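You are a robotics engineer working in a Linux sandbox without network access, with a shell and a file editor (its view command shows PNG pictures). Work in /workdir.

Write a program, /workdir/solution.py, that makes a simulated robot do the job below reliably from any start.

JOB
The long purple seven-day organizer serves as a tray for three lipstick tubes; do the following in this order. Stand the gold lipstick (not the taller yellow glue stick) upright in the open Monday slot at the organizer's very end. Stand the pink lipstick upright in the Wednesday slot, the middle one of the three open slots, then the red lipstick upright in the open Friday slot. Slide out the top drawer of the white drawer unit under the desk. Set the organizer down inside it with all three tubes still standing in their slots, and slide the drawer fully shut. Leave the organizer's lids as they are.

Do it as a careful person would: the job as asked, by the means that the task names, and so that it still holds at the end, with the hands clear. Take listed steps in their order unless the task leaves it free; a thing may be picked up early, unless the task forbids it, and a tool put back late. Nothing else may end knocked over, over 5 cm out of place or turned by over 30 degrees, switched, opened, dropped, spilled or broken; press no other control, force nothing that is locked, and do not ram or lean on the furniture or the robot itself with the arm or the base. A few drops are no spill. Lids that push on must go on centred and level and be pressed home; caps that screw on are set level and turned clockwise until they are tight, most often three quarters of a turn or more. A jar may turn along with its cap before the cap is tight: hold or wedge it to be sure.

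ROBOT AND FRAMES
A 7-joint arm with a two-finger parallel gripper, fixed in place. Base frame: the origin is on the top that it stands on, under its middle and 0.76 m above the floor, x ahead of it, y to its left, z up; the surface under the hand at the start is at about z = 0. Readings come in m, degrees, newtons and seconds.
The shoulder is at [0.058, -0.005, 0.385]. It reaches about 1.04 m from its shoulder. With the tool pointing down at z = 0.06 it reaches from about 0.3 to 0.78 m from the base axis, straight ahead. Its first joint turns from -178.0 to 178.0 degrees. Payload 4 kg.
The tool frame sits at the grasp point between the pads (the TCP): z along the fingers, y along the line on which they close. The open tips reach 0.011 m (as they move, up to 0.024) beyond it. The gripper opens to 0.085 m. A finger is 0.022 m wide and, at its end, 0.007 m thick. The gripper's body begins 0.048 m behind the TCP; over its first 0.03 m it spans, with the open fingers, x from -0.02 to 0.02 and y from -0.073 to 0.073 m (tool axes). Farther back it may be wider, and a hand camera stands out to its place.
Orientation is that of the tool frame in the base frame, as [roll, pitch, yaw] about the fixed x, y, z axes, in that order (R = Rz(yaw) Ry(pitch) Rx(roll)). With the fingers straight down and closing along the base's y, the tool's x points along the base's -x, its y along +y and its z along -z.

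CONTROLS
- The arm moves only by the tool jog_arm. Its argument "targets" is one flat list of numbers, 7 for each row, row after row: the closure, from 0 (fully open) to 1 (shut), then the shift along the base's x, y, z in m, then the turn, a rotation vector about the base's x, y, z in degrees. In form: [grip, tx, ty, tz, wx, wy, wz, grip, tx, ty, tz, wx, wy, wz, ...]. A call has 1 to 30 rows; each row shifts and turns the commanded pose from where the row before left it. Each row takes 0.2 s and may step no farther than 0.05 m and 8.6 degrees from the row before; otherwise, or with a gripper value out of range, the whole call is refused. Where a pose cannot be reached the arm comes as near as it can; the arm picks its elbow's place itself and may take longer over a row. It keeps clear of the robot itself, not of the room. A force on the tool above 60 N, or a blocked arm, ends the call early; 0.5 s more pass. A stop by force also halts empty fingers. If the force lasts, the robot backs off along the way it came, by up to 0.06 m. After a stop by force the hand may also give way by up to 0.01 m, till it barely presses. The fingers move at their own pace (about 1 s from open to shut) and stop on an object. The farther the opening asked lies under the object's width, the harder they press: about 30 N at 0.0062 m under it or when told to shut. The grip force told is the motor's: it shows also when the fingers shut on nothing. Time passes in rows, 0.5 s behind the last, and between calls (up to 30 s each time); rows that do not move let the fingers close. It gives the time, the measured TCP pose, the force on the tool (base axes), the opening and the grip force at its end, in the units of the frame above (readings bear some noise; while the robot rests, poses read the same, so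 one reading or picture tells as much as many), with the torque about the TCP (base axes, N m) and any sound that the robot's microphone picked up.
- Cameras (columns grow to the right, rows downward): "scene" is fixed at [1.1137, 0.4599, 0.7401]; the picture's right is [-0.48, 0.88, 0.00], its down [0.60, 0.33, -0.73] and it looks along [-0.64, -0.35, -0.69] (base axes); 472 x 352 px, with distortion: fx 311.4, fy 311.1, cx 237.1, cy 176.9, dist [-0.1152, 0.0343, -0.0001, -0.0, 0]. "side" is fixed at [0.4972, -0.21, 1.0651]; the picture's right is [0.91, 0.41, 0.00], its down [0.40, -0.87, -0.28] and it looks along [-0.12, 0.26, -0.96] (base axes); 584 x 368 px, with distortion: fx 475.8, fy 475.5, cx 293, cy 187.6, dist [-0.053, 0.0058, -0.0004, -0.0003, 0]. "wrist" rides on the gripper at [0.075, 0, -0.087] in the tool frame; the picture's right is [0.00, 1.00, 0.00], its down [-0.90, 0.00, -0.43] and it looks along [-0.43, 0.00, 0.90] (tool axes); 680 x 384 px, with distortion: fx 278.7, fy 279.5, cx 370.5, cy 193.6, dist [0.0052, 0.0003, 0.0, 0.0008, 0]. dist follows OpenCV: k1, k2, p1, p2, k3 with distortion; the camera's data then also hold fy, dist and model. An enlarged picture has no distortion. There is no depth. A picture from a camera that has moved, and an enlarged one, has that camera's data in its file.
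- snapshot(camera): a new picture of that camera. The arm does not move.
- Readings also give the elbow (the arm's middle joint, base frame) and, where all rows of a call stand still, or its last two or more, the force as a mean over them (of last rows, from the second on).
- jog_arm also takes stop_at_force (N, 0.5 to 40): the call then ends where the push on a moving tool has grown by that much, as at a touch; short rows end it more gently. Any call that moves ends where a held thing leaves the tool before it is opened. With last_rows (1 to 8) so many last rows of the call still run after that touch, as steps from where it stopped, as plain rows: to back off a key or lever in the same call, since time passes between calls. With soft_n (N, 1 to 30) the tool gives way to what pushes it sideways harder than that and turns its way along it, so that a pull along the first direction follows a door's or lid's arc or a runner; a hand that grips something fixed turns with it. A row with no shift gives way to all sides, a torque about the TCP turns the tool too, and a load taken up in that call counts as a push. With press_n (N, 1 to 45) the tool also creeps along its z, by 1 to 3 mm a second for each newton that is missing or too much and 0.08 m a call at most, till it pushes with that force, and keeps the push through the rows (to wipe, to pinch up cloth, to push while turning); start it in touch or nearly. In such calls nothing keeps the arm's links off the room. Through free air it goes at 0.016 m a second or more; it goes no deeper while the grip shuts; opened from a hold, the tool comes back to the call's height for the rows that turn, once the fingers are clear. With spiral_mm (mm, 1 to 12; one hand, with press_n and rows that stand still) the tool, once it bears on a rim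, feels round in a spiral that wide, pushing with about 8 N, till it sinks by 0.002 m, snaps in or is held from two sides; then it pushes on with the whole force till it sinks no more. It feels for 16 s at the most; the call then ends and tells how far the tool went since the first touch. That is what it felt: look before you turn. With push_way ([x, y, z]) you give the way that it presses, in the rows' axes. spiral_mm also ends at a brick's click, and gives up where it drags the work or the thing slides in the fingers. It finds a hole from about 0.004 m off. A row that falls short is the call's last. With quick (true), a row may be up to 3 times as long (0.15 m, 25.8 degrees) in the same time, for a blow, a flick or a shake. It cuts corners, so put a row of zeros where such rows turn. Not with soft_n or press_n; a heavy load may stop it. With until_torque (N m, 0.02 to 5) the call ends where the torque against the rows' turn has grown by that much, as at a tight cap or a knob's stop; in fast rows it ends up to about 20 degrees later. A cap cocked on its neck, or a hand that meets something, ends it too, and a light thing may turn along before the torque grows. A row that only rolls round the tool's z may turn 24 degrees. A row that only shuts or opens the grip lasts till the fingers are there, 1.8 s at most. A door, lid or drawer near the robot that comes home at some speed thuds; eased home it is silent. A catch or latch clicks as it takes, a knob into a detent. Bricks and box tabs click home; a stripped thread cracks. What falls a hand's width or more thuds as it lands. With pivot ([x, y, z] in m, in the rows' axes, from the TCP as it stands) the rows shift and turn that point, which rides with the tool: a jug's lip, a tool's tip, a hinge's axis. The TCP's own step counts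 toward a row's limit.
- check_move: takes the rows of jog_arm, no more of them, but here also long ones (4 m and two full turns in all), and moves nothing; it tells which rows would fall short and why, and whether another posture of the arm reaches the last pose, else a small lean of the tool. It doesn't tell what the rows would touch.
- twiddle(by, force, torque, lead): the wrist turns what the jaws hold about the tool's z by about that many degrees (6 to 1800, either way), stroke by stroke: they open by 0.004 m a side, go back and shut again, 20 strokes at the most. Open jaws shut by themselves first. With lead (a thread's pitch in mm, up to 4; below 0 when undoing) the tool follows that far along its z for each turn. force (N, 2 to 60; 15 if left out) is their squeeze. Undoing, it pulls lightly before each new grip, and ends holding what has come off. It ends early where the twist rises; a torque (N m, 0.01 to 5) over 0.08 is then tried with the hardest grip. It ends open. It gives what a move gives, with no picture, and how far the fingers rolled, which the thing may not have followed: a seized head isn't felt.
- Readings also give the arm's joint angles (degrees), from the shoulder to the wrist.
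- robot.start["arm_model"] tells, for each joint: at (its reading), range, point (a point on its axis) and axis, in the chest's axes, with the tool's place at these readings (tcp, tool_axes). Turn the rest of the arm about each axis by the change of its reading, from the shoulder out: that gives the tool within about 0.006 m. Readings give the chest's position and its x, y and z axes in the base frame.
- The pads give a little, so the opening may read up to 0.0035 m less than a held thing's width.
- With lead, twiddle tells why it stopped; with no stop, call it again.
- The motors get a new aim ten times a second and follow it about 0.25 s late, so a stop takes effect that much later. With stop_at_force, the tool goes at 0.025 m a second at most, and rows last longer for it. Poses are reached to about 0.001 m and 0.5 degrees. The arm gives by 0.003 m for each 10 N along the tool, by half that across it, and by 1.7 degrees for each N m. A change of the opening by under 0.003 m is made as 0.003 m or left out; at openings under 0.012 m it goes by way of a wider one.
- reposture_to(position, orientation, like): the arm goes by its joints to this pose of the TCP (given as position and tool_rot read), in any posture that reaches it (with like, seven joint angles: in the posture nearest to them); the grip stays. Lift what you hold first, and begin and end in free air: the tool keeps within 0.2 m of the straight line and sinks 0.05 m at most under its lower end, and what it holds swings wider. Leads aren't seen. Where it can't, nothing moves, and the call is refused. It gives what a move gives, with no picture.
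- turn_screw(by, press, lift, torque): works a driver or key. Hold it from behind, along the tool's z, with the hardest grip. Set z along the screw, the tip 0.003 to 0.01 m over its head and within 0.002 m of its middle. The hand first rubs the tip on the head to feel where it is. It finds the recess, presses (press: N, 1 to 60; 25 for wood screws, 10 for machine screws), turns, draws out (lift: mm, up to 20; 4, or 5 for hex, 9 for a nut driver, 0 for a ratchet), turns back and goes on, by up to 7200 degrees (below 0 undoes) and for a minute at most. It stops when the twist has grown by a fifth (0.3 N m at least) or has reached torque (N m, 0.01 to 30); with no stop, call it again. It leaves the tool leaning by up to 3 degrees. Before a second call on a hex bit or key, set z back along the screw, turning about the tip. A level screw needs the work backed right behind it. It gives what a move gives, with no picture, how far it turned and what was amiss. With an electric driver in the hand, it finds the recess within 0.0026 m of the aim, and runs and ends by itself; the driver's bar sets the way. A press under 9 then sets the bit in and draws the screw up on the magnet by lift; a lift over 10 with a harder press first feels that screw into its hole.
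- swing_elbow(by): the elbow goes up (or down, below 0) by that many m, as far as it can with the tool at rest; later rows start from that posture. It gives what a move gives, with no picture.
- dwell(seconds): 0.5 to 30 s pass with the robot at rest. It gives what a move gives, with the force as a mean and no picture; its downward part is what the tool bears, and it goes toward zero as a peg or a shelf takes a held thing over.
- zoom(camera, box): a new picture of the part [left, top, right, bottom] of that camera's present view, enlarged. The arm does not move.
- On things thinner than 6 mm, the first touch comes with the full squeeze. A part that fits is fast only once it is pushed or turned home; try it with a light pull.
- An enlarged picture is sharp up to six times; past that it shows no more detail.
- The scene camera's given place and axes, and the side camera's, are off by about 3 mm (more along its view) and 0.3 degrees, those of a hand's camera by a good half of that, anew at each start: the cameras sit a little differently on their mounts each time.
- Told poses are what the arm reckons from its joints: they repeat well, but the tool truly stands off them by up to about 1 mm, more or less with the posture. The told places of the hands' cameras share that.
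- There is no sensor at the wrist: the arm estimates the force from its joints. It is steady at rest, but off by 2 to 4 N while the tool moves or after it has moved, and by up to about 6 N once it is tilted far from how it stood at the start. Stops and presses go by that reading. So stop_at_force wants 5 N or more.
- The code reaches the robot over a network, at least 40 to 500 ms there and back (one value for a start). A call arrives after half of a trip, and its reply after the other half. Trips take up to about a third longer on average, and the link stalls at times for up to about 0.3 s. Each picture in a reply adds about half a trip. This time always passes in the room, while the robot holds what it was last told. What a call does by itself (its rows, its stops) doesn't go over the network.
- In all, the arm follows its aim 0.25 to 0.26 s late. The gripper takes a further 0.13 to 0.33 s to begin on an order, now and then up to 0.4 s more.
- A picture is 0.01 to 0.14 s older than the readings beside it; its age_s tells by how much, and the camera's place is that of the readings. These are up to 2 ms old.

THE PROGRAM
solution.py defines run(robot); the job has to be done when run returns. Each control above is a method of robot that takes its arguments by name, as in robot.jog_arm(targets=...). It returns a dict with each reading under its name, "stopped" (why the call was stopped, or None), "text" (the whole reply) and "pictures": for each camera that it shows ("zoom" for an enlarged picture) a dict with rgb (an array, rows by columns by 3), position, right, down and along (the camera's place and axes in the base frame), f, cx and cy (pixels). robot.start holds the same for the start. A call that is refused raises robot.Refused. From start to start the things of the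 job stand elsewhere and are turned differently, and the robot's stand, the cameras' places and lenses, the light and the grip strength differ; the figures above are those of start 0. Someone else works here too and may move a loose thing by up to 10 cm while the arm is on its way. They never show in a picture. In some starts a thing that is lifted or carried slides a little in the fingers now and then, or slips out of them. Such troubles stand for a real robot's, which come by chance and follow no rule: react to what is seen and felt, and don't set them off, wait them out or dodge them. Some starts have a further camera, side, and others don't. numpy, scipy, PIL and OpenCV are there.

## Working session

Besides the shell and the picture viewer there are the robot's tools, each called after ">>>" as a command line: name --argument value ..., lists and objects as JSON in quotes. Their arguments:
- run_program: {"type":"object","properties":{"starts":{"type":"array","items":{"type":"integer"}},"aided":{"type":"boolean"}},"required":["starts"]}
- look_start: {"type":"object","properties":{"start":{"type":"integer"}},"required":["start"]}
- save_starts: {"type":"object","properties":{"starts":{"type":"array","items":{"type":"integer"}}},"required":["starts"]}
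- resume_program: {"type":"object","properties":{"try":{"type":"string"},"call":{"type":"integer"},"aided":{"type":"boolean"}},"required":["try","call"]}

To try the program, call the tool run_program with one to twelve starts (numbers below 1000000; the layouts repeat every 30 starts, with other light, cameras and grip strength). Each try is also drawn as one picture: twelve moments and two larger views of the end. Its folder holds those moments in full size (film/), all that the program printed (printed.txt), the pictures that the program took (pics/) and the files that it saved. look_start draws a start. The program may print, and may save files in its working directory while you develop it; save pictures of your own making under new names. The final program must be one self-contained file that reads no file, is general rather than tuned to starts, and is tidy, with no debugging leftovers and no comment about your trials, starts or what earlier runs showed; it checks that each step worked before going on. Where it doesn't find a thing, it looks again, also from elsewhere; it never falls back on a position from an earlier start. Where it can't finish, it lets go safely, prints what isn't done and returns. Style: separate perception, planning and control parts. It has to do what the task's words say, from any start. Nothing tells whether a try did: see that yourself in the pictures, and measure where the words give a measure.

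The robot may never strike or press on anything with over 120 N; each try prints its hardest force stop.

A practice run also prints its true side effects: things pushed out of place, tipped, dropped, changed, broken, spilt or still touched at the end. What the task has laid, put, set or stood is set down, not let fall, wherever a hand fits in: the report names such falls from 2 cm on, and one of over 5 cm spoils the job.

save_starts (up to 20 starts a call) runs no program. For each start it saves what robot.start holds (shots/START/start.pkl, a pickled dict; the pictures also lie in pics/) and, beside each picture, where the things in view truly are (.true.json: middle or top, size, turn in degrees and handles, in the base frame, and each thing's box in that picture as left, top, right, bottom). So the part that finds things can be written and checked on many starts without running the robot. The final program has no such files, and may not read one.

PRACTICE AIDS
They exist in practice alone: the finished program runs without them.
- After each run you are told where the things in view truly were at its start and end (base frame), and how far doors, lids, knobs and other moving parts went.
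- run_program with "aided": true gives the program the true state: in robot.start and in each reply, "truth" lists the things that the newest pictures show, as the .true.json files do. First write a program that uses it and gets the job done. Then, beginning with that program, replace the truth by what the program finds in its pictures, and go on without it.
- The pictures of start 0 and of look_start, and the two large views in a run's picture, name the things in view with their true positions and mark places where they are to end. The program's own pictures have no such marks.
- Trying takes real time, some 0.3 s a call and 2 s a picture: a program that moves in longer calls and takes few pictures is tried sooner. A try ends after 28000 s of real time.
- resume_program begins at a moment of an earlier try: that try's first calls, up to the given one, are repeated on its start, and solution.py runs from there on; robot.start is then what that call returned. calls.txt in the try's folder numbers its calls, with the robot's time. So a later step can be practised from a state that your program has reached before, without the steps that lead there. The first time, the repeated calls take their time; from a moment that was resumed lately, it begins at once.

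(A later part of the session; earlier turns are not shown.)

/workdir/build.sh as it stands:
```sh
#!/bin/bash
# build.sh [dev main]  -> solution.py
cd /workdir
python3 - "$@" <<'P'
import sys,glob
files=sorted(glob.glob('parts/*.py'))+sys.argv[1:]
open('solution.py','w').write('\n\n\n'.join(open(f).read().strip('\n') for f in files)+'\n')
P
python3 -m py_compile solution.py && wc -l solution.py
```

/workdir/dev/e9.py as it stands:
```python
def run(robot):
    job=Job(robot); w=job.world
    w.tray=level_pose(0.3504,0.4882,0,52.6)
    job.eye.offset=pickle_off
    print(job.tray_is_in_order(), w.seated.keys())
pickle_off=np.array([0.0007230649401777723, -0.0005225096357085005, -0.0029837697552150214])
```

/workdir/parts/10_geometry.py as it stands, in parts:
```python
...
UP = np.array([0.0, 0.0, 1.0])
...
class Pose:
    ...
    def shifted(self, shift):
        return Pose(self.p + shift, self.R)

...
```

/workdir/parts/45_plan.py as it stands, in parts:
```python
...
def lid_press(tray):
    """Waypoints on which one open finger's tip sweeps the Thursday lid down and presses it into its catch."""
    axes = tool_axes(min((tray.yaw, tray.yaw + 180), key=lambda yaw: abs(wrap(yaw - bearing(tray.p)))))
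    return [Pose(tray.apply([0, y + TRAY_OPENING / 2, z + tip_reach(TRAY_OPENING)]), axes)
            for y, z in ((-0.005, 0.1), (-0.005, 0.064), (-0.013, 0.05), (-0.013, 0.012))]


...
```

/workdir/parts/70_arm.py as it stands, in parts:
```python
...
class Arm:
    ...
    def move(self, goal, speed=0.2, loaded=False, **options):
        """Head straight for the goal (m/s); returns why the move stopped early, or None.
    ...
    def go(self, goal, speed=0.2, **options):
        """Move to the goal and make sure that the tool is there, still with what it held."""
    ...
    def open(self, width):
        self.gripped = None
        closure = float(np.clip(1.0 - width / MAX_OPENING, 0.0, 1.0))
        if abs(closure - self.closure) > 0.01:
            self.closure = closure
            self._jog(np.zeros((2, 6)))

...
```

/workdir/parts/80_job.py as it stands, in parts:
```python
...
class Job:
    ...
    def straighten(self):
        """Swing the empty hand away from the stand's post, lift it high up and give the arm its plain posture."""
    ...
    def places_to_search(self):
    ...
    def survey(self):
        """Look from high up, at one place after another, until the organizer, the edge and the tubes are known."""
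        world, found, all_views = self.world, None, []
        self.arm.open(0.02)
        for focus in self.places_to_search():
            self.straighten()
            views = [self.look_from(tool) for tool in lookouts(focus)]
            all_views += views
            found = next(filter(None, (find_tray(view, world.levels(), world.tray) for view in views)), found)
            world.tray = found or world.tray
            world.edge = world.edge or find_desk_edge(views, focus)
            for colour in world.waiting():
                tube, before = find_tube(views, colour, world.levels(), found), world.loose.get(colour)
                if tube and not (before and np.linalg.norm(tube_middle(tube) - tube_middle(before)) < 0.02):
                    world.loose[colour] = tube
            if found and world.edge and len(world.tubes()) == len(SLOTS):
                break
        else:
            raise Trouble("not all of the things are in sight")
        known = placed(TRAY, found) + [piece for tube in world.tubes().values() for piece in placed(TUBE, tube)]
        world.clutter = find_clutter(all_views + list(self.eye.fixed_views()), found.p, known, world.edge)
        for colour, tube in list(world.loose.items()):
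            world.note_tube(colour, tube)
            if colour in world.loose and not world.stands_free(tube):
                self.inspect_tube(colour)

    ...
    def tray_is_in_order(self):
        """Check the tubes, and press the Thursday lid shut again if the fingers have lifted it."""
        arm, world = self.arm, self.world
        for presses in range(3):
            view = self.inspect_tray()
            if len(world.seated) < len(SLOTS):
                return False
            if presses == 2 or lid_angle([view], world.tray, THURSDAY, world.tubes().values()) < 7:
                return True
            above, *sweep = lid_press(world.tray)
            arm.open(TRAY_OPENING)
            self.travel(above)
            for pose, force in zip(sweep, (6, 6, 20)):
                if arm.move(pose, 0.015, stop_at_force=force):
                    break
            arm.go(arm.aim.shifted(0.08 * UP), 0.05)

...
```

>>> resume_program --try "037_start617" --call 215 --aided true

```text
start 617: the program ran to its end; ended at 387 s after 9 calls; force stops 0; side effects: none; picture: runs/039_start617/film.png
truly, at the start (base frame, m): lipstick middle [0.347, 0.276, 0.033], turned 45.0 degrees; pill organizer Monday cell top [0.294, 0.41, 0.004], turned 53.0 degrees; lipstick middle [0.467, 0.382, 0.033], turned 45.0 degrees; pill organizer Wednesday cell top [0.331, 0.46, 0.004], turned 53.0 degrees; lipstick middle [0.269, 0.325, 0.033], turned 45.0 degrees; pill organizer Friday cell top [0.369, 0.509, 0.004], turned 53.0 degrees; desk top drawer middle [0.598, 0.413, -0.171], slid to 0.0 (shut 0.0, open 0.447); pill organizer middle [0.35, 0.484, 0.01], turned 53.0 degrees; pill organizer monday lid middle [0.267, 0.431, 0.039], turned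 to 125.0 degrees (shut 0.0, open 125.0); lipstick cap middle [0.269, 0.325, 0.052], turned 45.0 degrees
truly, at the end (base frame, m): lipstick middle [0.288, 0.418, 0.037], turned 121.0 degrees; pill organizer Monday cell top [0.291, 0.418, 0.004], turned 53.0 degrees; lipstick middle [0.327, 0.468, 0.037], turned 137.0 degrees; pill organizer Wednesday cell top [0.328, 0.467, 0.004], turned 53.0 degrees; lipstick middle [0.365, 0.518, 0.037], turned 134.0 degrees; pill organizer Friday cell top [0.365, 0.517, 0.004], turned 53.0 degrees; desk top drawer middle [0.386, 0.626, -0.171], slid to 0.3004 (shut 0.0, open 0.447); pill organizer middle [0.347, 0.492, 0.01], turned 53.0 degrees; desk pedestal drawer1 top [0.429, 0.582, -0.206], turned -135.0 degrees; lipstick cap middle [0.327, 0.468, 0.056], turned 137.0 degrees; lipstick cap middle [0.365, 0.518, 0.056], turned 134.0 degrees; pill organizer wednesday lid middle [0.301, 0.488, 0.039], turned to 125.0 degrees (shut 0.0, open 125.0); pill organizer friday lid middle [0.338, 0.537, 0.039], turned to 125.0 degrees (shut 0.0, open 125.0); pill organizer thursday lid middle [0.349, 0.49, 0.022], turned to -0.0 degrees (shut 0.0, open 125.0); pill organizer tuesday lid middle [0.312, 0.441, 0.022], turned to -0.0 degrees (shut 0.0, open 125.0); lipstick cap middle [0.288, 0.418, 0.056], turned 121.0 degrees
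truly, parts that move: desk top drawer slides from 0 (shut) to 447 (open) mm: 0 at the start, 0 to 300.4 on the way, 300.4 at the end; pill organizer monday lid turns from 0 (shut) to 125 (open) degrees: 125 at the start, 125 to 125 on the way, 125 at the end; pill organizer wednesday lid turns from 0 (shut) to 125 (open) degrees: 125 at the start, 125 to 125 on the way, 125 at the end; pill organizer tuesday lid turns from 0 (shut) to 125 (open) degrees: -0 at the start, -0 to -0 on the way, -0 at the end; pill organizer friday lid turns from 0 (shut) to 125 (open) degrees: 125 at the start, 125 to 125 on the way, 125 at the end; pill organizer thursday lid turns from 0 (shut) to 125 (open) degrees: -0 at the start, -0 to 26.2 on the way, -0 at the end; pill organizer saturday lid turns from 0 (shut) to 125 (open) degrees: -0 at the start, -0 to -0 on the way, -0 at the end; badge press lever turns from 0 (shut) to 21 (open) degrees: -0 at the start, -0 to -0 on the way, -0 at the end
Traceback (most recent call last):
  File "solution.py", line 1824, in run
    try: _run(robot)
         ~~~~^^^^^^^
  File "solution.py", line 1759, in run
    print(job.tray_is_in_order(), w.seated.keys())
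          ~~~~~~~~~~~~~~~~~~~~^^
  File "solution.py", line 1630, in tray_is_in_order
    arm.go(arm.aim.shifted(0.08 * UP), 0.05)
    ~~~~~~^^^^^^^^^^^^^^^^^^^^^^^^^^^^^^^^^^
  File "solution.py", line 1214, in go
    raise Trouble(f"the hand did not get to {goal.p.round(3)}: {stopped or 'it fell short'}")
<run_path>.Trouble: the hand did not get to [0.338 0.5   0.117]: it fell short
```

```bash
cd /workdir && cut -c1-250 runs/039_start617/log.txt | head -16
```

```text
  PIC 0  TRUE lips[0.29, 0.414, 0.037]y120.0t0 lips[0.33, 0.464, 0.037]y137.0t0 lips[0.368, 0.514, 0.037]y134.0t0 pill[0.35, 0.488, 0.01]y53.0t0 k top drawer=0.3004 thursday lid=26.2
    find_tray  ([350.6, 488.2, 0.4] y52.6 t0.0) 0.5s
    tube_in_slot ['gold'] ([290.9, 414.1, 4.4] y52.6 t0.0) 0.0s
    tube_in_slot ['pink'] ([330.1, 463.7, 4.4] y52.6 t0.0) 0.0s
    tube_in_slot ['red'] ([368.7, 513.9, 4.4] y52.6 t0.0) 0.0s
    lid_angle  22.5000 0.0s
370 tray_is_in_order 2 [0.3588, 0.482, 0.1537] [180, 0, 142] F [0, -1, 2] w 0.0661 0 [49, 51, -17, 78, 16, 53, 73] 
374 tray_is_in_order 14 [0.3286, 0.505, 0.1535] [-180, 0, 53] F [1, 0, 1] w 0.0661 0 [65, 50, 6, 78, -6, 53, -5] 
375 tray_is_in_order 3 [0.3291, 0.5049, 0.1172] [-180, 0, 53] F [1, -1, 3] w 0.0661 0 [64, 53, 5, 78, -6, 48, -5] 
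378 tray_is_in_order_NEAR11 14 [0.328, 0.505, 0.0827] [180, 0, 53] F [2, 0, 3] w 0.0661 0 [65, 56, 5, 79, -6, 45, -5] 
381 tray_is_in_order_NEAR7 8 [0.3346, 0.5006, 0.0684] [-180, 0, 52] F [2, -1, 2] w 0.0661 0 [64, 58, 6, 79, -8, 44, -3] 
384 tray_is_in_order_NEAR0 15 [0.3385, 0.5004, 0.0369] [179, -1, 52] F [3, -5, 14] w 0.0693 6 [65, 61, 6, 79, -7, 40, -4] ['heard: click']
387 tray_is_in_order_NEAR1 11 [0.3343, 0.5002, 0.1092] [180, 0, 53] F [0, 0, 0] w 0.0661 0 [64, 54, 6, 79, -6, 47, -4] 
## Traceback (most recent call last):
  File "solution.py", line 1824, in run
    try: _run(robot)
```

```bash
cd /workdir && python3 - <<'E'
def sub(f,a,b):
    s=open('parts/'+f).read()
    assert s.count(a)==1,(f,a,s.count(a))
    open('parts/'+f,'w').write(s.replace(a,b))
sub('45_plan.py','(-0.013, 0.012))]','(-0.013, 0.015))]')
sub('80_job.py','arm.move(pose, 0.015, stop_at_force=force)','arm.move(pose, 0.015, loaded=True, stop_at_force=force)')
sub('80_job.py','''            arm.go(arm.aim.shifted(0.08 * UP), 0.05)

    def find_spot''','''            arm.move(arm.aim.shifted(0.085 * UP), 0.05)

    def find_spot''')
E
./build.sh dev/e9.py dev/wrap.py
```

```text
1827 solution.py
```

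>>> resume_program --try "037_start617" --call 215 --aided true

```text
start 617: the program ran to its end; ended at 392 s after 13 calls; force stops 0; side effects: none; picture: runs/040_start617/film.png
truly, at the start (base frame, m): lipstick middle [0.347, 0.276, 0.033], turned 45.0 degrees; pill organizer Monday cell top [0.294, 0.41, 0.004], turned 53.0 degrees; lipstick middle [0.467, 0.382, 0.033], turned 45.0 degrees; pill organizer Wednesday cell top [0.331, 0.46, 0.004], turned 53.0 degrees; lipstick middle [0.269, 0.325, 0.033], turned 45.0 degrees; pill organizer Friday cell top [0.369, 0.509, 0.004], turned 53.0 degrees; desk top drawer middle [0.598, 0.413, -0.171], slid to 0.0 (shut 0.0, open 0.447); pill organizer middle [0.35, 0.484, 0.01], turned 53.0 degrees; pill organizer monday lid middle [0.267, 0.431, 0.039], turned to 125.0 degrees (shut 0.0, open 125.0); lipstick cap middle [0.269, 0.325, 0.052], turned 45.0 degrees
truly, at the end (base frame, m): lipstick middle [0.29, 0.414, 0.037], turned 120.0 degrees; pill organizer Monday cell top [0.294, 0.414, 0.004], turned 53.0 degrees; lipstick middle [0.33, 0.464, 0.037], turned 137.0 degrees; pill organizer Wednesday cell top [0.331, 0.463, 0.004], turned 53.0 degrees; lipstick middle [0.368, 0.514, 0.037], turned 134.0 degrees; pill organizer Friday cell top [0.369, 0.513, 0.004], turned 53.0 degrees; desk top drawer middle [0.386, 0.626, -0.171], slid to 0.3004 (shut 0.0, open 0.447); pill organizer middle [0.35, 0.488, 0.01], turned 53.0 degrees; desk pedestal drawer1 top [0.429, 0.582, -0.206], turned -135.0 degrees; lipstick cap middle [0.368, 0.514, 0.056], turned 134.0 degrees; lipstick cap middle [0.33, 0.464, 0.056], turned 137.0 degrees; pill organizer friday lid middle [0.342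, 0.533, 0.039], turned to 125.0 degrees (shut 0.0, open 125.0); pill organizer wednesday lid middle [0.304, 0.484, 0.039], turned to 125.0 degrees (shut 0.0, open 125.0); pill organizer thursday lid middle [0.353, 0.486, 0.022], turned to -0.0 degrees (shut 0.0, open 125.0); lipstick cap middle [0.29, 0.414, 0.056], turned 120.0 degrees; pill organizer saturday lid middle [0.39, 0.535, 0.022], turned to -0.0 degrees (shut 0.0, open 125.0)
truly, parts that move: desk top drawer slides from 0 (shut) to 447 (open) mm: 0 at the start, 0 to 300.4 on the way, 300.4 at the end; pill organizer monday lid turns from 0 (shut) to 125 (open) degrees: 125 at the start, 125 to 125 on the way, 125 at the end; pill organizer thursday lid turns from 0 (shut) to 125 (open) degrees: 26.2 at the start, -0 to 26.2 on the way, -0 at the end; pill organizer friday lid turns from 0 (shut) to 125 (open) degrees: 125 at the start, 125 to 125 on the way, 125 at the end; pill organizer wednesday lid turns from 0 (shut) to 125 (open) degrees: 125 at the start, 125 to 125 on the way, 125 at the end; pill organizer saturday lid turns from 0 (shut) to 125 (open) degrees: -0 at the start, -0 to -0 on the way, -0 at the end; pill organizer tuesday lid turns from 0 (shut) to 125 (open) degrees: -0 at the start, -0 to -0 on the way, -0 at the end
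True dict_keys(['gold', 'pink', 'red'])
```

```bash
cd /workdir && cut -c1-230 runs/040_start617/log.txt | tail -12
```

```text
381 tray_is_in_order_NEAR7 8 [0.3353, 0.5007, 0.0677] [180, 0, 52] F [1, 0, 2] w 0.0661 0 [64, 58, 6, 79, -7, 43, -3] 
384 tray_is_in_order_NEAR0 14 [0.3375, 0.4999, 0.0386] [179, 0, 52] F [0, -4, 12] w 0.0679 4 [65, 61, 6, 79, -7, 41, -4] ['heard: click']
387 tray_is_in_order_NEAR0 11 [0.3351, 0.5007, 0.1185] [180, 0, 52] F [1, 0, -1] w 0.0661 0 [65, 53, 6, 79, -6, 48, -4] 
388 look_at<inspect_tray 3 [0.3358, 0.5006, 0.1534] [180, 0, 52] F [0, -1, -1] w 0.0661 0 [65, 50, 6, 78, -6, 53, -5] 
392 look_at<inspect_tray 14 [0.3424, 0.4945, 0.1526] [180, 0, -37] F [1, 1, 1] w 0.0661 0 [75, 52, 29, 79, -27, 56, -78] 
  PIC 1  TRUE lips[0.29, 0.414, 0.037]y120.0t0 lips[0.33, 0.464, 0.037]y137.0t0 lips[0.368, 0.514, 0.037]y134.0t0 pill[0.35, 0.488, 0.01]y53.0t0 k top drawer=0.3004 thursday lid=-0.0
    find_tray  ([350.0, 488.6, -0.2] y52.7 t0.0) 0.5s
    tube_in_slot ['gold'] ([289.5, 415.2, 3.8] y52.7 t0.0) 0.0s
    tube_in_slot ['pink'] ([329.7, 464.7, 3.8] y52.7 t0.0) 0.0s
    tube_in_slot ['red'] ([368.1, 514.6, 3.8] y52.7 t0.0) 0.0s
    lid_angle  0.0000 0.0s
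## True dict_keys(['gold', 'pink', 'red'])
```

```bash
cd /workdir && python3 - <<'E'
def sub(f,a,b):
    s=open('parts/'+f).read()
    assert s.count(a)==1,(f,a,s.count(a))
    open('parts/'+f,'w').write(s.replace(a,b))
sub('80_job.py','''        self.arm.open(0.02)
        for focus in self.places_to_search():
            self.straighten()
''','''        for focus in self.places_to_search():
            self.straighten()
            self.arm.open(0.02)
''')
E
./build.sh; awk 'length>120' solution.py; python3 -m pyflakes solution.py 2>&1 | head; grep -n -i "truth\|pickle\|open(\"\|debug\|trial\|start [0-9]" solution.py; cp solution.py old/solution_041.py; rm -rf old/parts_041; cp -r parts old/parts_041; md5sum solution.py; head -24 solution.py
```

```text
1752 solution.py
python3.13: No module named pyflakes
1c37cee6c3cb7af92e948964fe3c1326  solution.py
"""Stand three lipsticks in a pill organizer and put the organizer away in the top drawer."""

import itertools

import cv2
import numpy as np
from scipy import ndimage
from scipy.optimize import least_squares
from scipy.spatial import cKDTree
from scipy.spatial.transform import Rotation


# ------------------------------------------------------------------ the robot and the things (metres, degrees)

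MAX_OPENING, FINGER_WIDTH = 0.085, 0.022
CAMERA_PLACE = np.array([0.075, 0.0, -0.087])
SHOULDER_OUT, SHOULDER_Z, WRIST_TO_TCP = 0.058, 0.385, 0.31
WRIST_NEAREST, WRIST_FARTHEST = 0.26, 0.725
FLOOR_Z = -0.76

TUBE_LENGTH, TUBE_RADIUS = 0.075, 0.0108
FOOT_LENGTH, FOOT_RADIUS = 0.029, 0.0103

# Organizer frame: origin under its middle, x from Monday to Sunday, y toward the hinges.
```

>>> run_program --starts '[917,921,901,905,906,907,909,910,911,912,913,914]'

```text
start 917: the program ran to its end; ended at 335 s after 205 calls; force stops 0; side effects: none; picture: runs/041_start917/film.png
truly, at the start (base frame, m): lipstick middle [0.347, 0.276, 0.033], turned 45.0 degrees; pill organizer Monday cell top [0.294, 0.41, 0.004], turned 53.0 degrees; lipstick middle [0.467, 0.382, 0.033], turned 45.0 degrees; pill organizer Wednesday cell top [0.331, 0.46, 0.004], turned 53.0 degrees; lipstick middle [0.269, 0.325, 0.033], turned 45.0 degrees; pill organizer Friday cell top [0.369, 0.509, 0.004], turned 53.0 degrees; desk top drawer middle [0.598, 0.413, -0.171], slid to 0.0 (shut 0.0, open 0.447); pill organizer middle [0.35, 0.484, 0.01], turned 53.0 degrees; pill organizer monday lid middle [0.267, 0.431, 0.039], turned to 125.0 degrees (shut 0.0, open 125.0); pill organizer wednesday lid middle [0.304, 0.48, 0.039], turned to 125.0 degrees (shut 0.0, open 125.0); pill organizer friday lid middle [0.342, 0.53, 0.039], turned to 125.0 degrees (shut 0.0, open 125.0); pill organizer tuesday lid middle [0.315, 0.433, 0.022], turned to -0.0 degrees (shut 0.0, open 125.0); lipstick cap middle [0.269, 0.325, 0.052], turned 45.0 degrees; pill organizer thursday lid middle [0.353, 0.482, 0.022], turned to -0.0 degrees (shut 0.0, open 125.0); pill organizer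 saturday lid middle [0.39, 0.532, 0.022], turned to -0.0 degrees (shut 0.0, open 125.0); pill organizer sunday lid middle [0.409, 0.556, 0.022], turned to -0.0 degrees (shut 0.0, open 125.0)
truly, at the end (base frame, m): desk top drawer middle [0.598, 0.413, -0.171], slid to 0.0 (shut 0.0, open 0.447); pill organizer middle [0.458, 0.413, -0.196], turned 46.0 degrees; pill organizer wednesday lid middle [0.413, 0.415, -0.167], turned to 125.0 degrees (shut 0.0, open 125.0); pill organizer monday lid middle [0.369, 0.371, -0.167], turned to 125.0 degrees (shut 0.0, open 125.0); pill organizer friday lid middle [0.456, 0.459, -0.167], turned to 125.0 degrees (shut 0.0, open 125.0); lipstick cap middle [0.437, 0.393, -0.151], turned -37.0 degrees; lipstick cap middle [0.393, 0.347, -0.151], turned 128.0 degrees; lipstick cap middle [0.48, 0.435, -0.151], turned 128.0 degrees; eraser middle [0.573, 0.587, 0.006], turned -105.0 degrees; crumpled paper middle [0.561, 0.668, 0.023], turned 85.0 degrees; pill organizer tuesday lid middle [0.417, 0.367, -0.184], turned to -0.0 degrees (shut 0.0, open 125.0); pill organizer thursday lid middle [0.461, 0.411, -0.184], turned to 0.0 degrees (shut 0.0, open 125.0); pill organizer saturday lid middle [0.504, 0.455, -0.184], turned to -0.0 degrees (shut 0.0, open 125.0); pill organizer sunday lid middle [0.526, 0.477, -0.184], turned to -0.0 degrees (shut 0.0, open 125.0); blank coaster middle [0.573, 0.375, 0.003], turned 45.0 degrees; seal embosser lever middle [0.494, 0.256, 0.046], turned to -0.0 degrees (shut 0.0, open 7.0)
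truly, parts that move: desk top drawer slides from 0 (shut) to 447 (open) mm: 0 at the start, 0 to 299.4 on the way, 0 at the end; pill organizer monday lid turns from 0 (shut) to 125 (open) degrees: 125 at the start, 125 to 125 on the way, 125 at the end; pill organizer wednesday lid turns from 0 (shut) to 125 (open) degrees: 125 at the start, 125 to 125 on the way, 125 at the end; pill organizer friday lid turns from 0 (shut) to 125 (open) degrees: 125 at the start, 125 to 125 on the way, 125 at the end; pill organizer tuesday lid turns from 0 (shut) to 125 (open) degrees: -0 at the start, -0 to -0 on the way, -0 at the end; pill organizer thursday lid turns from 0 (shut) to 125 (open) degrees: -0 at the start, -0 to 0.1 on the way, 0 at the end; pill organizer saturday lid turns from 0 (shut) to 125 (open) degrees: -0 at the start, -0 to -0 on the way, -0 at the end; pill organizer sunday lid turns from 0 (shut) to 125 (open) degrees: -0 at the start, -0 to -0 on the way, -0 at the end
The job is done.

start 921: the program ran to its end; ended at 374 s after 204 calls; force stops 0; side effects: none; picture: runs/041_start921/film.png
truly, at the start (base frame, m): lipstick middle [0.311, 0.24, 0.033], turned 45.0 degrees; pill organizer Monday cell top [0.484, 0.487, 0.004], turned -168.0 degrees; lipstick middle [0.431, 0.346, 0.033], turned 45.0 degrees; pill organizer Wednesday cell top [0.424, 0.473, 0.004], turned -168.0 degrees; lipstick middle [0.233, 0.29, 0.033], turned 45.0 degrees; pill organizer Friday cell top [0.363, 0.46, 0.004], turned -168.0 degrees; desk top drawer middle [0.563, 0.378, -0.171], slid to 0.0 (shut 0.0, open 0.447); pill organizer middle [0.393, 0.467, 0.01], turned -168.0 degrees; lipstick cap middle [0.233, 0.29, 0.052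], turned 45.0 degrees; pill organizer sunday lid middle [0.302, 0.449, 0.022], turned to -0.0 degrees (shut 0.0, open 125.0); pill organizer saturday lid middle [0.332, 0.456, 0.022], turned to -0.0 degrees (shut 0.0, open 125.0); pill organizer friday lid middle [0.37, 0.427, 0.039], turned to 125.0 degrees (shut 0.0, open 125.0); lipstick cap middle [0.311, 0.24, 0.052], turned 45.0 degrees; pill organizer thursday lid middle [0.393, 0.47, 0.022], turned to -0.0 degrees (shut 0.0, open 125.0); pill organizer wednesday lid middle [0.431, 0.44, 0.039], turned to 125.0 degrees (shut 0.0, open 125.0); lipstick cap middle [0.431, 0.346, 0.052], turned 45.0 degrees
truly, at the end (base frame, m): desk top drawer middle [0.563, 0.378, -0.171], slid to -0.0 (shut 0.0, open 0.447); pill organizer middle [0.425, 0.377, -0.196], turned -135.0 degrees; lipstick cap middle [0.403, 0.356, -0.151], turned 137.0 degrees; lipstick cap middle [0.446, 0.399, -0.151], turned 138.0 degrees; eraser middle [0.538, 0.551, 0.006], turned -105.0 degrees; crumpled paper middle [0.525, 0.633, 0.023], turned 85.0 degrees; pill organizer saturday lid middle [0.379, 0.335, -0.184], turned to -0.0 degrees (shut 0.0, open 125.0); pill organizer thursday lid middle [0.422, 0.379, -0.184], turned to 0.0 degrees (shut 0.0, open 125.0); pill organizer sunday lid middle [0.357, 0.313, -0.184], turned to -0.0 degrees (shut 0.0, open 125.0); lipstick cap middle [0.49, 0.442, -0.151], turned 92.0 degrees; pill organizer tuesday lid middle [0.466, 0.423, -0.184], turned to -0.0 degrees (shut 0.0, open 125.0); pill organizer friday lid middle [0.427, 0.331, -0.167], turned to 125.0 degrees (shut 0.0, open 125.0); pill organizer wednesday lid middle [0.471, 0.375, -0.167], turned to 125.0 degrees (shut 0.0,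 open 125.0); pill organizer monday lid middle [0.514, 0.419, -0.167], turned to 125.0 degrees (shut 0.0, open 125.0); blank coaster middle [0.537, 0.339, 0.003], turned 45.0 degrees; seal embosser lever middle [0.459, 0.22, 0.046], turned to -0.0 degrees (shut 0.0, open 7.0)
truly, parts that move: desk top drawer slides from 0 (shut) to 447 (open) mm: 0 at the start, 0 to 300.5 on the way, -0 at the end; pill organizer sunday lid turns from 0 (shut) to 125 (open) degrees: -0 at the start, -0 to -0 on the way, -0 at the end; pill organizer saturday lid turns from 0 (shut) to 125 (open) degrees: -0 at the start, -0 to -0 on the way, -0 at the end; pill organizer friday lid turns from 0 (shut) to 125 (open) degrees: 125 at the start, 125 to 125 on the way, 125 at the end; pill organizer thursday lid turns from 0 (shut) to 125 (open) degrees: -0 at the start, -0 to 0.1 on the way, 0 at the end; pill organizer wednesday lid turns from 0 (shut) to 125 (open) degrees: 125 at the start, 125 to 125 on the way, 125 at the end; seal embosser lever turns from 0 (shut) to 7 (open) degrees: -0 at the start, -0 to -0 on the way, -0 at the end; badge press lever turns from 0 (shut) to 21 (open) degrees: -0 at the start, -0 to -0 on the way, -0 at the end
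The job is done.

start 901: the program ran to its end; ended at 354 s after 205 calls; force stops 0; side effects: none; picture: runs/041_start901/film.png
truly, at the start (base frame, m): lipstick middle [0.49, -0.05, 0.033], turned 0.0 degrees; pill organizer Monday cell top [0.632, 0.11, 0.004], turned -13.0 degrees; lipstick middle [0.65, -0.06, 0.033], turned 0.0 degrees; pill organizer Wednesday cell top [0.693, 0.096, 0.004], turned -13.0 degrees; lipstick middle [0.47, 0.04, 0.033], turned 0.0 degrees; pill organizer Friday cell top [0.753, 0.082, 0.004], turned -13.0 degrees; desk top drawer middle [0.765, -0.13, -0.171], slid to 0.0 (shut 0.0, open 0.447); pill organizer middle [0.723, 0.089, 0.01], turned -13.0 degrees; lipstick cap middle [0.47, 0.04, 0.052], turned 0.0 degrees
truly, at the end (base frame, m): desk top drawer middle [0.765, -0.13, -0.171], slid to 0.0 (shut 0.0, open 0.447); pill organizer middle [0.666, -0.031, -0.196], turned 0.0 degrees; pill organizer wednesday lid middle [0.634, 0.003, -0.167], turned to 125.0 degrees (shut 0.0, open 125.0); pill organizer monday lid middle [0.572, 0.003, -0.167], turned to 125.0 degrees (shut 0.0, open 125.0); pill organizer friday lid middle [0.696, 0.003, -0.167], turned to 125.0 degrees (shut 0.0, open 125.0); lipstick cap middle [0.635, -0.03, -0.151], turned 88.0 degrees; lipstick cap middle [0.572, -0.031, -0.151], turned 29.0 degrees; lipstick cap middle [0.697, -0.03, -0.151], turned 88.0 degrees; eraser middle [0.87, 0.01, 0.006], turned -150.0 degrees; crumpled paper middle [0.919, 0.076, 0.023], turned 40.0 degrees; pill organizer tuesday lid middle [0.604, -0.034, -0.184], turned to -0.0 degrees (shut 0.0, open 125.0); pill organizer thursday lid middle [0.666, -0.034, -0.184], turned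 to -0.0 degrees (shut 0.0, open 125.0); pill organizer saturday lid middle [0.728, -0.034, -0.184], turned to -0.0 degrees (shut 0.0, open 125.0); pill organizer sunday lid middle [0.759, -0.033, -0.184], turned to -0.0 degrees (shut 0.0, open 125.0); blank coaster middle [0.72, -0.14, 0.003], turned 0.0 degrees; seal embosser lever middle [0.58, -0.168, 0.046], turned to -0.0 degrees (shut 0.0, open 7.0)
truly, parts that move: desk top drawer slides from 0 (shut) to 447 (open) mm: 0 at the start, 0 to 300.9 on the way, 0 at the end; pill organizer monday lid turns from 0 (shut) to 125 (open) degrees: 125 at the start, 125 to 125 on the way, 125 at the end; pill organizer wednesday lid turns from 0 (shut) to 125 (open) degrees: 125 at the start, 125 to 125 on the way, 125 at the end; pill organizer tuesday lid turns from 0 (shut) to 125 (open) degrees: -0 at the start, -0 to -0 on the way, -0 at the end; pill organizer friday lid turns from 0 (shut) to 125 (open) degrees: 125 at the start, 125 to 125 on the way, 125 at the end; pill organizer thursday lid turns from 0 (shut) to 125 (open) degrees: -0 at the start, -0 to -0 on the way, -0 at the end; pill organizer saturday lid turns from 0 (shut) to 125 (open) degrees: -0 at the start, -0 to -0 on the way, -0 at the end; seal embosser lever turns from 0 (shut) to 7 (open) degrees: -0 at the start, -0 to -0 on the way, -0 at the end
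The job is done.

start 905: the program ran to its end; ended at 401 s after 205 calls; force stops 0; side effects: none; picture: runs/041_start905/film.png
truly, at the start (base frame, m): lipstick middle [0.49, -0.05, 0.033], turned 0.0 degrees; pill organizer Monday cell top [0.522, 0.064, 0.004], turned -5.0 degrees; lipstick middle [0.65, -0.06, 0.033], turned 0.0 degrees; pill organizer Wednesday cell top [0.584, 0.058, 0.004], turned -5.0 degrees; lipstick middle [0.47, 0.04, 0.033], turned 0.0 degrees; pill organizer Friday cell top [0.646, 0.052, 0.004], turned -5.0 degrees; desk top drawer middle [0.765, -0.13, -0.171], slid to 0.0 (shut 0.0, open 0.447); pill organizer middle [0.615, 0.055, 0.01], turned -5.0 degrees; lipstick cap middle [0.47, 0.04, 0.052], turned 0.0 degrees; pill organizer monday lid middle [0.526, 0.098, 0.039], turned to 125.0 degrees (shut 0.0, open 125.0); pill organizer wednesday lid middle [0.587, 0.092, 0.039], turned to 125.0 degrees (shut 0.0, open 125.0); lipstick cap middle [0.49, -0.05, 0.052], turned 0.0 degrees; pill organizer tuesday lid middle [0.553, 0.058, 0.022], turned to -0.0 degrees (shut 0.0, open 125.0); pill organizer thursday lid middle [0.615, 0.052, 0.022], turned to -0.0 degrees (shut 0.0, open 125.0); pill organizer friday lid middle [0.649, 0.086, 0.039], turned to 125.0 degrees (shut 0.0, open 125.0); lipstick cap middle [0.65, -0.06, 0.052], turned 0.0 degrees
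truly, at the end (base frame, m): lipstick middle [0.572, -0.035, -0.169], turned 80.0 degrees; lipstick middle [0.635, -0.034, -0.169], turned -55.0 degrees; lipstick middle [0.697, -0.035, -0.169], turned 95.0 degrees; desk top drawer middle [0.765, -0.13, -0.171], slid to 0.0 (shut 0.0, open 0.447); pill organizer middle [0.665, -0.036, -0.196], turned 0.0 degrees; pill organizer wednesday lid middle [0.635, -0.001, -0.167], turned to 125.0 degrees (shut 0.0, open 125.0); pill organizer monday lid middle [0.573, -0.001, -0.167], turned to 125.0 degrees (shut 0.0, open 125.0); pill organizer friday lid middle [0.697, -0.002, -0.167], turned to 125.0 degrees (shut 0.0, open 125.0); lipstick cap middle [0.635, -0.034, -0.151], turned -55.0 degrees; lipstick cap middle [0.572, -0.035, -0.151], turned 80.0 degrees; lipstick cap middle [0.697, -0.035, -0.151], turned 95.0 degrees; eraser middle [0.87, 0.01, 0.006], turned -150.0 degrees; crumpled paper middle [0.919, 0.076, 0.023], turned 40.0 degrees; pill organizer tuesday lid middle [0.603, -0.038, -0.184], turned to -0.0 degrees (shut 0.0, open 125.0); pill organizer thursday lid middle [0.665, -0.039, -0.184], turned to 0.0 degrees (shut 0.0, open 125.0); pill organizer saturday lid middle [0.727, -0.039, -0.184], turned to -0.0 degrees (shut 0.0, open 125.0)
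truly, parts that move: desk top drawer slides from 0 (shut) to 447 (open) mm: 0 at the start, 0 to 300.2 on the way, 0 at the end; pill organizer monday lid turns from 0 (shut) to 125 (open) degrees: 125 at the start, 125 to 125 on the way, 125 at the end; pill organizer wednesday lid turns from 0 (shut) to 125 (open) degrees: 125 at the start, 125 to 125 on the way, 125 at the end; pill organizer tuesday lid turns from 0 (shut) to 125 (open) degrees: -0 at the start, -0 to -0 on the way, -0 at the end; pill organizer thursday lid turns from 0 (shut) to 125 (open) degrees: -0 at the start, -0 to 0.1 on the way, 0 at the end; pill organizer friday lid turns from 0 (shut) to 125 (open) degrees: 125 at the start, 125 to 125 on the way, 125 at the end; badge press lever turns from 0 (shut) to 21 (open) degrees: -0 at the start, -0 to -0 on the way, -0 at the end; pill organizer saturday lid turns from 0 (shut) to 125 (open) degrees: -0 at the start, -0 to -0 on the way, -0 at the end
The job is done.

start 906: the program ran to its end; ended at 343 s after 204 calls; force stops 0; side effects: none; picture: runs/041_start906/film.png
truly, at the start (base frame, m): lipstick middle [0.49, -0.05, 0.033], turned 0.0 degrees; pill organizer Monday cell top [0.763, 0.122, 0.004], turned -108.0 degrees; lipstick middle [0.65, -0.06, 0.033], turned 0.0 degrees; pill organizer Wednesday cell top [0.744, 0.063, 0.004], turned -108.0 degrees; lipstick middle [0.47, 0.04, 0.033], turned 0.0 degrees; pill organizer Friday cell top [0.726, 0.003, 0.004], turned -108.0 degrees; desk top drawer middle [0.765, -0.13, -0.171], slid to 0.0 (shut 0.0, open 0.447); pill organizer middle [0.735, 0.033, 0.01], turned -108.0 degrees; lipstick cap middle [0.47, 0.04, 0.052], turned 0.0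 degrees; lipstick cap middle [0.49, -0.05, 0.052], turned 0.0 degrees
truly, at the end (base frame, m): desk top drawer middle [0.765, -0.13, -0.171], slid to 0.0 (shut 0.0, open 0.447); pill organizer middle [0.665, -0.03, -0.196], turned -180.0 degrees; lipstick cap middle [0.634, -0.032, -0.151], turned -87.0 degrees; lipstick cap middle [0.697, -0.031, -0.151], turned -57.0 degrees; eraser middle [0.87, 0.01, 0.006], turned -150.0 degrees; pill organizer saturday lid middle [0.603, -0.027, -0.184], turned to -0.0 degrees (shut 0.0, open 125.0); crumpled paper middle [0.919, 0.076, 0.023], turned 40.0 degrees; pill organizer thursday lid middle [0.665, -0.027, -0.182], turned to 5.2 degrees (shut 0.0, open 125.0); pill organizer sunday lid middle [0.572, -0.027, -0.184], turned to -0.0 degrees (shut 0.0, open 125.0); lipstick cap middle [0.755, -0.032, -0.151], turned -133.0 degrees; pill organizer tuesday lid middle [0.727, -0.027, -0.184], turned to -0.0 degrees (shut 0.0, open 125.0); pill organizer friday lid middle [0.634, -0.064, -0.167], turned to 125.0 degrees (shut 0.0, open 125.0); pill organizer wednesday lid middle [0.696, -0.064, -0.167], turned to 125.0 degrees (shut 0.0, open 125.0); pill organizer monday lid middle [0.758, -0.064, -0.167], turned to 125.0 degrees (shut 0.0, open 125.0); blank coaster middle [0.72, -0.14, 0.003], turned 0.0 degrees; seal embosser lever middle [0.58, -0.168, 0.046], turned to -0.0 degrees (shut 0.0, open 7.0)
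truly, parts that move: desk top drawer slides from 0 (shut) to 447 (open) mm: 0 at the start, 0 to 299.6 on the way, 0 at the end; pill organizer tuesday lid turns from 0 (shut) to 125 (open) degrees: -0 at the start, -0 to -0 on the way, -0 at the end; pill organizer wednesday lid turns from 0 (shut) to 125 (open) degrees: 125 at the start, 125 to 125 on the way, 125 at the end; pill organizer monday lid turns from 0 (shut) to 125 (open) degrees: 125 at the start, 125 to 125 on the way, 125 at the end; pill organizer thursday lid turns from 0 (shut) to 125 (open) degrees: -0 at the start, -0 to 5.2 on the way, 5.2 at the end; pill organizer friday lid turns from 0 (shut) to 125 (open) degrees: 125 at the start, 125 to 125 on the way, 125 at the end; seal embosser lever turns from 0 (shut) to 7 (open) degrees: -0 at the start, -0 to -0 on the way, -0 at the end; badge press lever turns from 0 (shut) to 21 (open) degrees: -0 at the start, -0 to -0 on the way, -0 at the end
The job is done.

start 907: the program ran to its end; ended at 332 s after 207 calls; force stops 0; side effects: none; picture: runs/041_start907/film.png
truly, at the start (base frame, m): lipstick middle [0.44, -0.05, 0.033], turned 0.0 degrees; pill organizer Monday cell top [0.528, 0.06, 0.004], turned -16.0 degrees; lipstick middle [0.6, -0.06, 0.033], turned 0.0 degrees; pill organizer Wednesday cell top [0.587, 0.043, 0.004], turned -16.0 degrees; lipstick middle [0.42, 0.04, 0.033], turned 0.0 degrees; pill organizer Friday cell top [0.647, 0.025, 0.004], turned -16.0 degrees; desk top drawer middle [0.715, -0.13, -0.171], slid to 0.0 (shut 0.0, open 0.447); pill organizer middle [0.617, 0.034, 0.01], turned -16.0 degrees; lipstick cap middle [0.42, 0.04, 0.052], turned 0.0 degrees; pill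 organizer monday lid middle [0.537, 0.092, 0.039], turned to 125.0 degrees (shut 0.0, open 125.0)
truly, at the end (base frame, m): desk top drawer middle [0.715, -0.13, -0.171], slid to 0.0 (shut 0.0, open 0.447); pill organizer middle [0.616, -0.032, -0.196], turned 0.0 degrees; pill organizer wednesday lid middle [0.585, 0.002, -0.167], turned to 125.0 degrees (shut 0.0, open 125.0); pill organizer monday lid middle [0.523, 0.002, -0.167], turned to 125.0 degrees (shut 0.0, open 125.0); pill organizer friday lid middle [0.647, 0.003, -0.167], turned to 125.0 degrees (shut 0.0, open 125.0); lipstick cap middle [0.582, -0.032, -0.151], turned 92.0 degrees; lipstick cap middle [0.523, -0.031, -0.151], turned 91.0 degrees; lipstick cap middle [0.646, -0.031, -0.151], turned 92.0 degrees; eraser middle [0.82, 0.01, 0.006], turned -150.0 degrees; crumpled paper middle [0.869, 0.076, 0.023], turned 40.0 degrees; pill organizer tuesday lid middle [0.554, -0.035, -0.184], turned to -0.0 degrees (shut 0.0, open 125.0); pill organizer thursday lid middle [0.616, -0.035, -0.184], turned to -0.0 degrees (shut 0.0, open 125.0); pill organizer saturday lid middle [0.678, -0.034, -0.184], turned to -0.0 degrees (shut 0.0, open 125.0); pill organizer sunday lid middle [0.709, -0.034, -0.184], turned to -0.0 degrees (shut 0.0, open 125.0); blank coaster middle [0.67, -0.14, 0.003], turned 0.0 degrees; seal embosser lever middle [0.53, -0.168, 0.046], turned to -0.0 degrees (shut 0.0, open 7.0)
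truly, parts that move: desk top drawer slides from 0 (shut) to 447 (open) mm: 0 at the start, 0 to 299.5 on the way, 0 at the end; pill organizer monday lid turns from 0 (shut) to 125 (open) degrees: 125 at the start, 125 to 125 on the way, 125 at the end; pill organizer wednesday lid turns from 0 (shut) to 125 (open) degrees: 125 at the start, 125 to 125 on the way, 125 at the end; pill organizer tuesday lid turns from 0 (shut) to 125 (open) degrees: -0 at the start, -0 to -0 on the way, -0 at the end; pill organizer friday lid turns from 0 (shut) to 125 (open) degrees: 125 at the start, 125 to 125 on the way, 125 at the end; pill organizer thursday lid turns from 0 (shut) to 125 (open) degrees: -0 at the start, -0 to -0 on the way, -0 at the end; badge press lever turns from 0 (shut) to 21 (open) degrees: -0 at the start, -0 to -0 on the way, -0 at the end; seal embosser lever turns from 0 (shut) to 7 (open) degrees: -0 at the start, -0 to -0 on the way, -0 at the end
The job is done.

start 909: the program ran to its end; ended at 350 s after 204 calls; force stops 0; side effects: none; picture: runs/041_start909/film.png
truly, at the start (base frame, m): lipstick middle [0.44, -0.05, 0.033], turned 0.0 degrees; pill organizer Monday cell top [0.684, 0.069, 0.004], turned -168.0 degrees; lipstick middle [0.6, -0.06, 0.033], turned 0.0 degrees; pill organizer Wednesday cell top [0.623, 0.056, 0.004], turned -168.0 degrees; lipstick middle [0.42, 0.04, 0.033], turned 0.0 degrees; pill organizer Friday cell top [0.563, 0.044, 0.004], turned -168.0 degrees; desk top drawer middle [0.715, -0.13, -0.171], slid to 0.0 (shut 0.0, open 0.447); pill organizer middle [0.593, 0.05, 0.01], turned -168.0 degrees; lipstick cap middle [0.42, 0.04, 0.052], turned 0.0 degrees; pill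 organizer saturday lid middle [0.532, 0.04, 0.022], turned to -0.0 degrees (shut 0.0, open 125.0); pill organizer sunday lid middle [0.501, 0.034, 0.022], turned to -0.0 degrees (shut 0.0, open 125.0); pill organizer thursday lid middle [0.592, 0.053, 0.022], turned to -0.0 degrees (shut 0.0, open 125.0); pill organizer friday lid middle [0.57, 0.01, 0.039], turned to 125.0 degrees (shut 0.0, open 125.0); pill organizer wednesday lid middle [0.63, 0.023, 0.039], turned to 125.0 degrees (shut 0.0, open 125.0); pill organizer tuesday lid middle [0.653, 0.066, 0.022], turned to -0.0 degrees (shut 0.0, open 125.0); lipstick cap middle [0.44, -0.05, 0.052], turned 0.0 degrees
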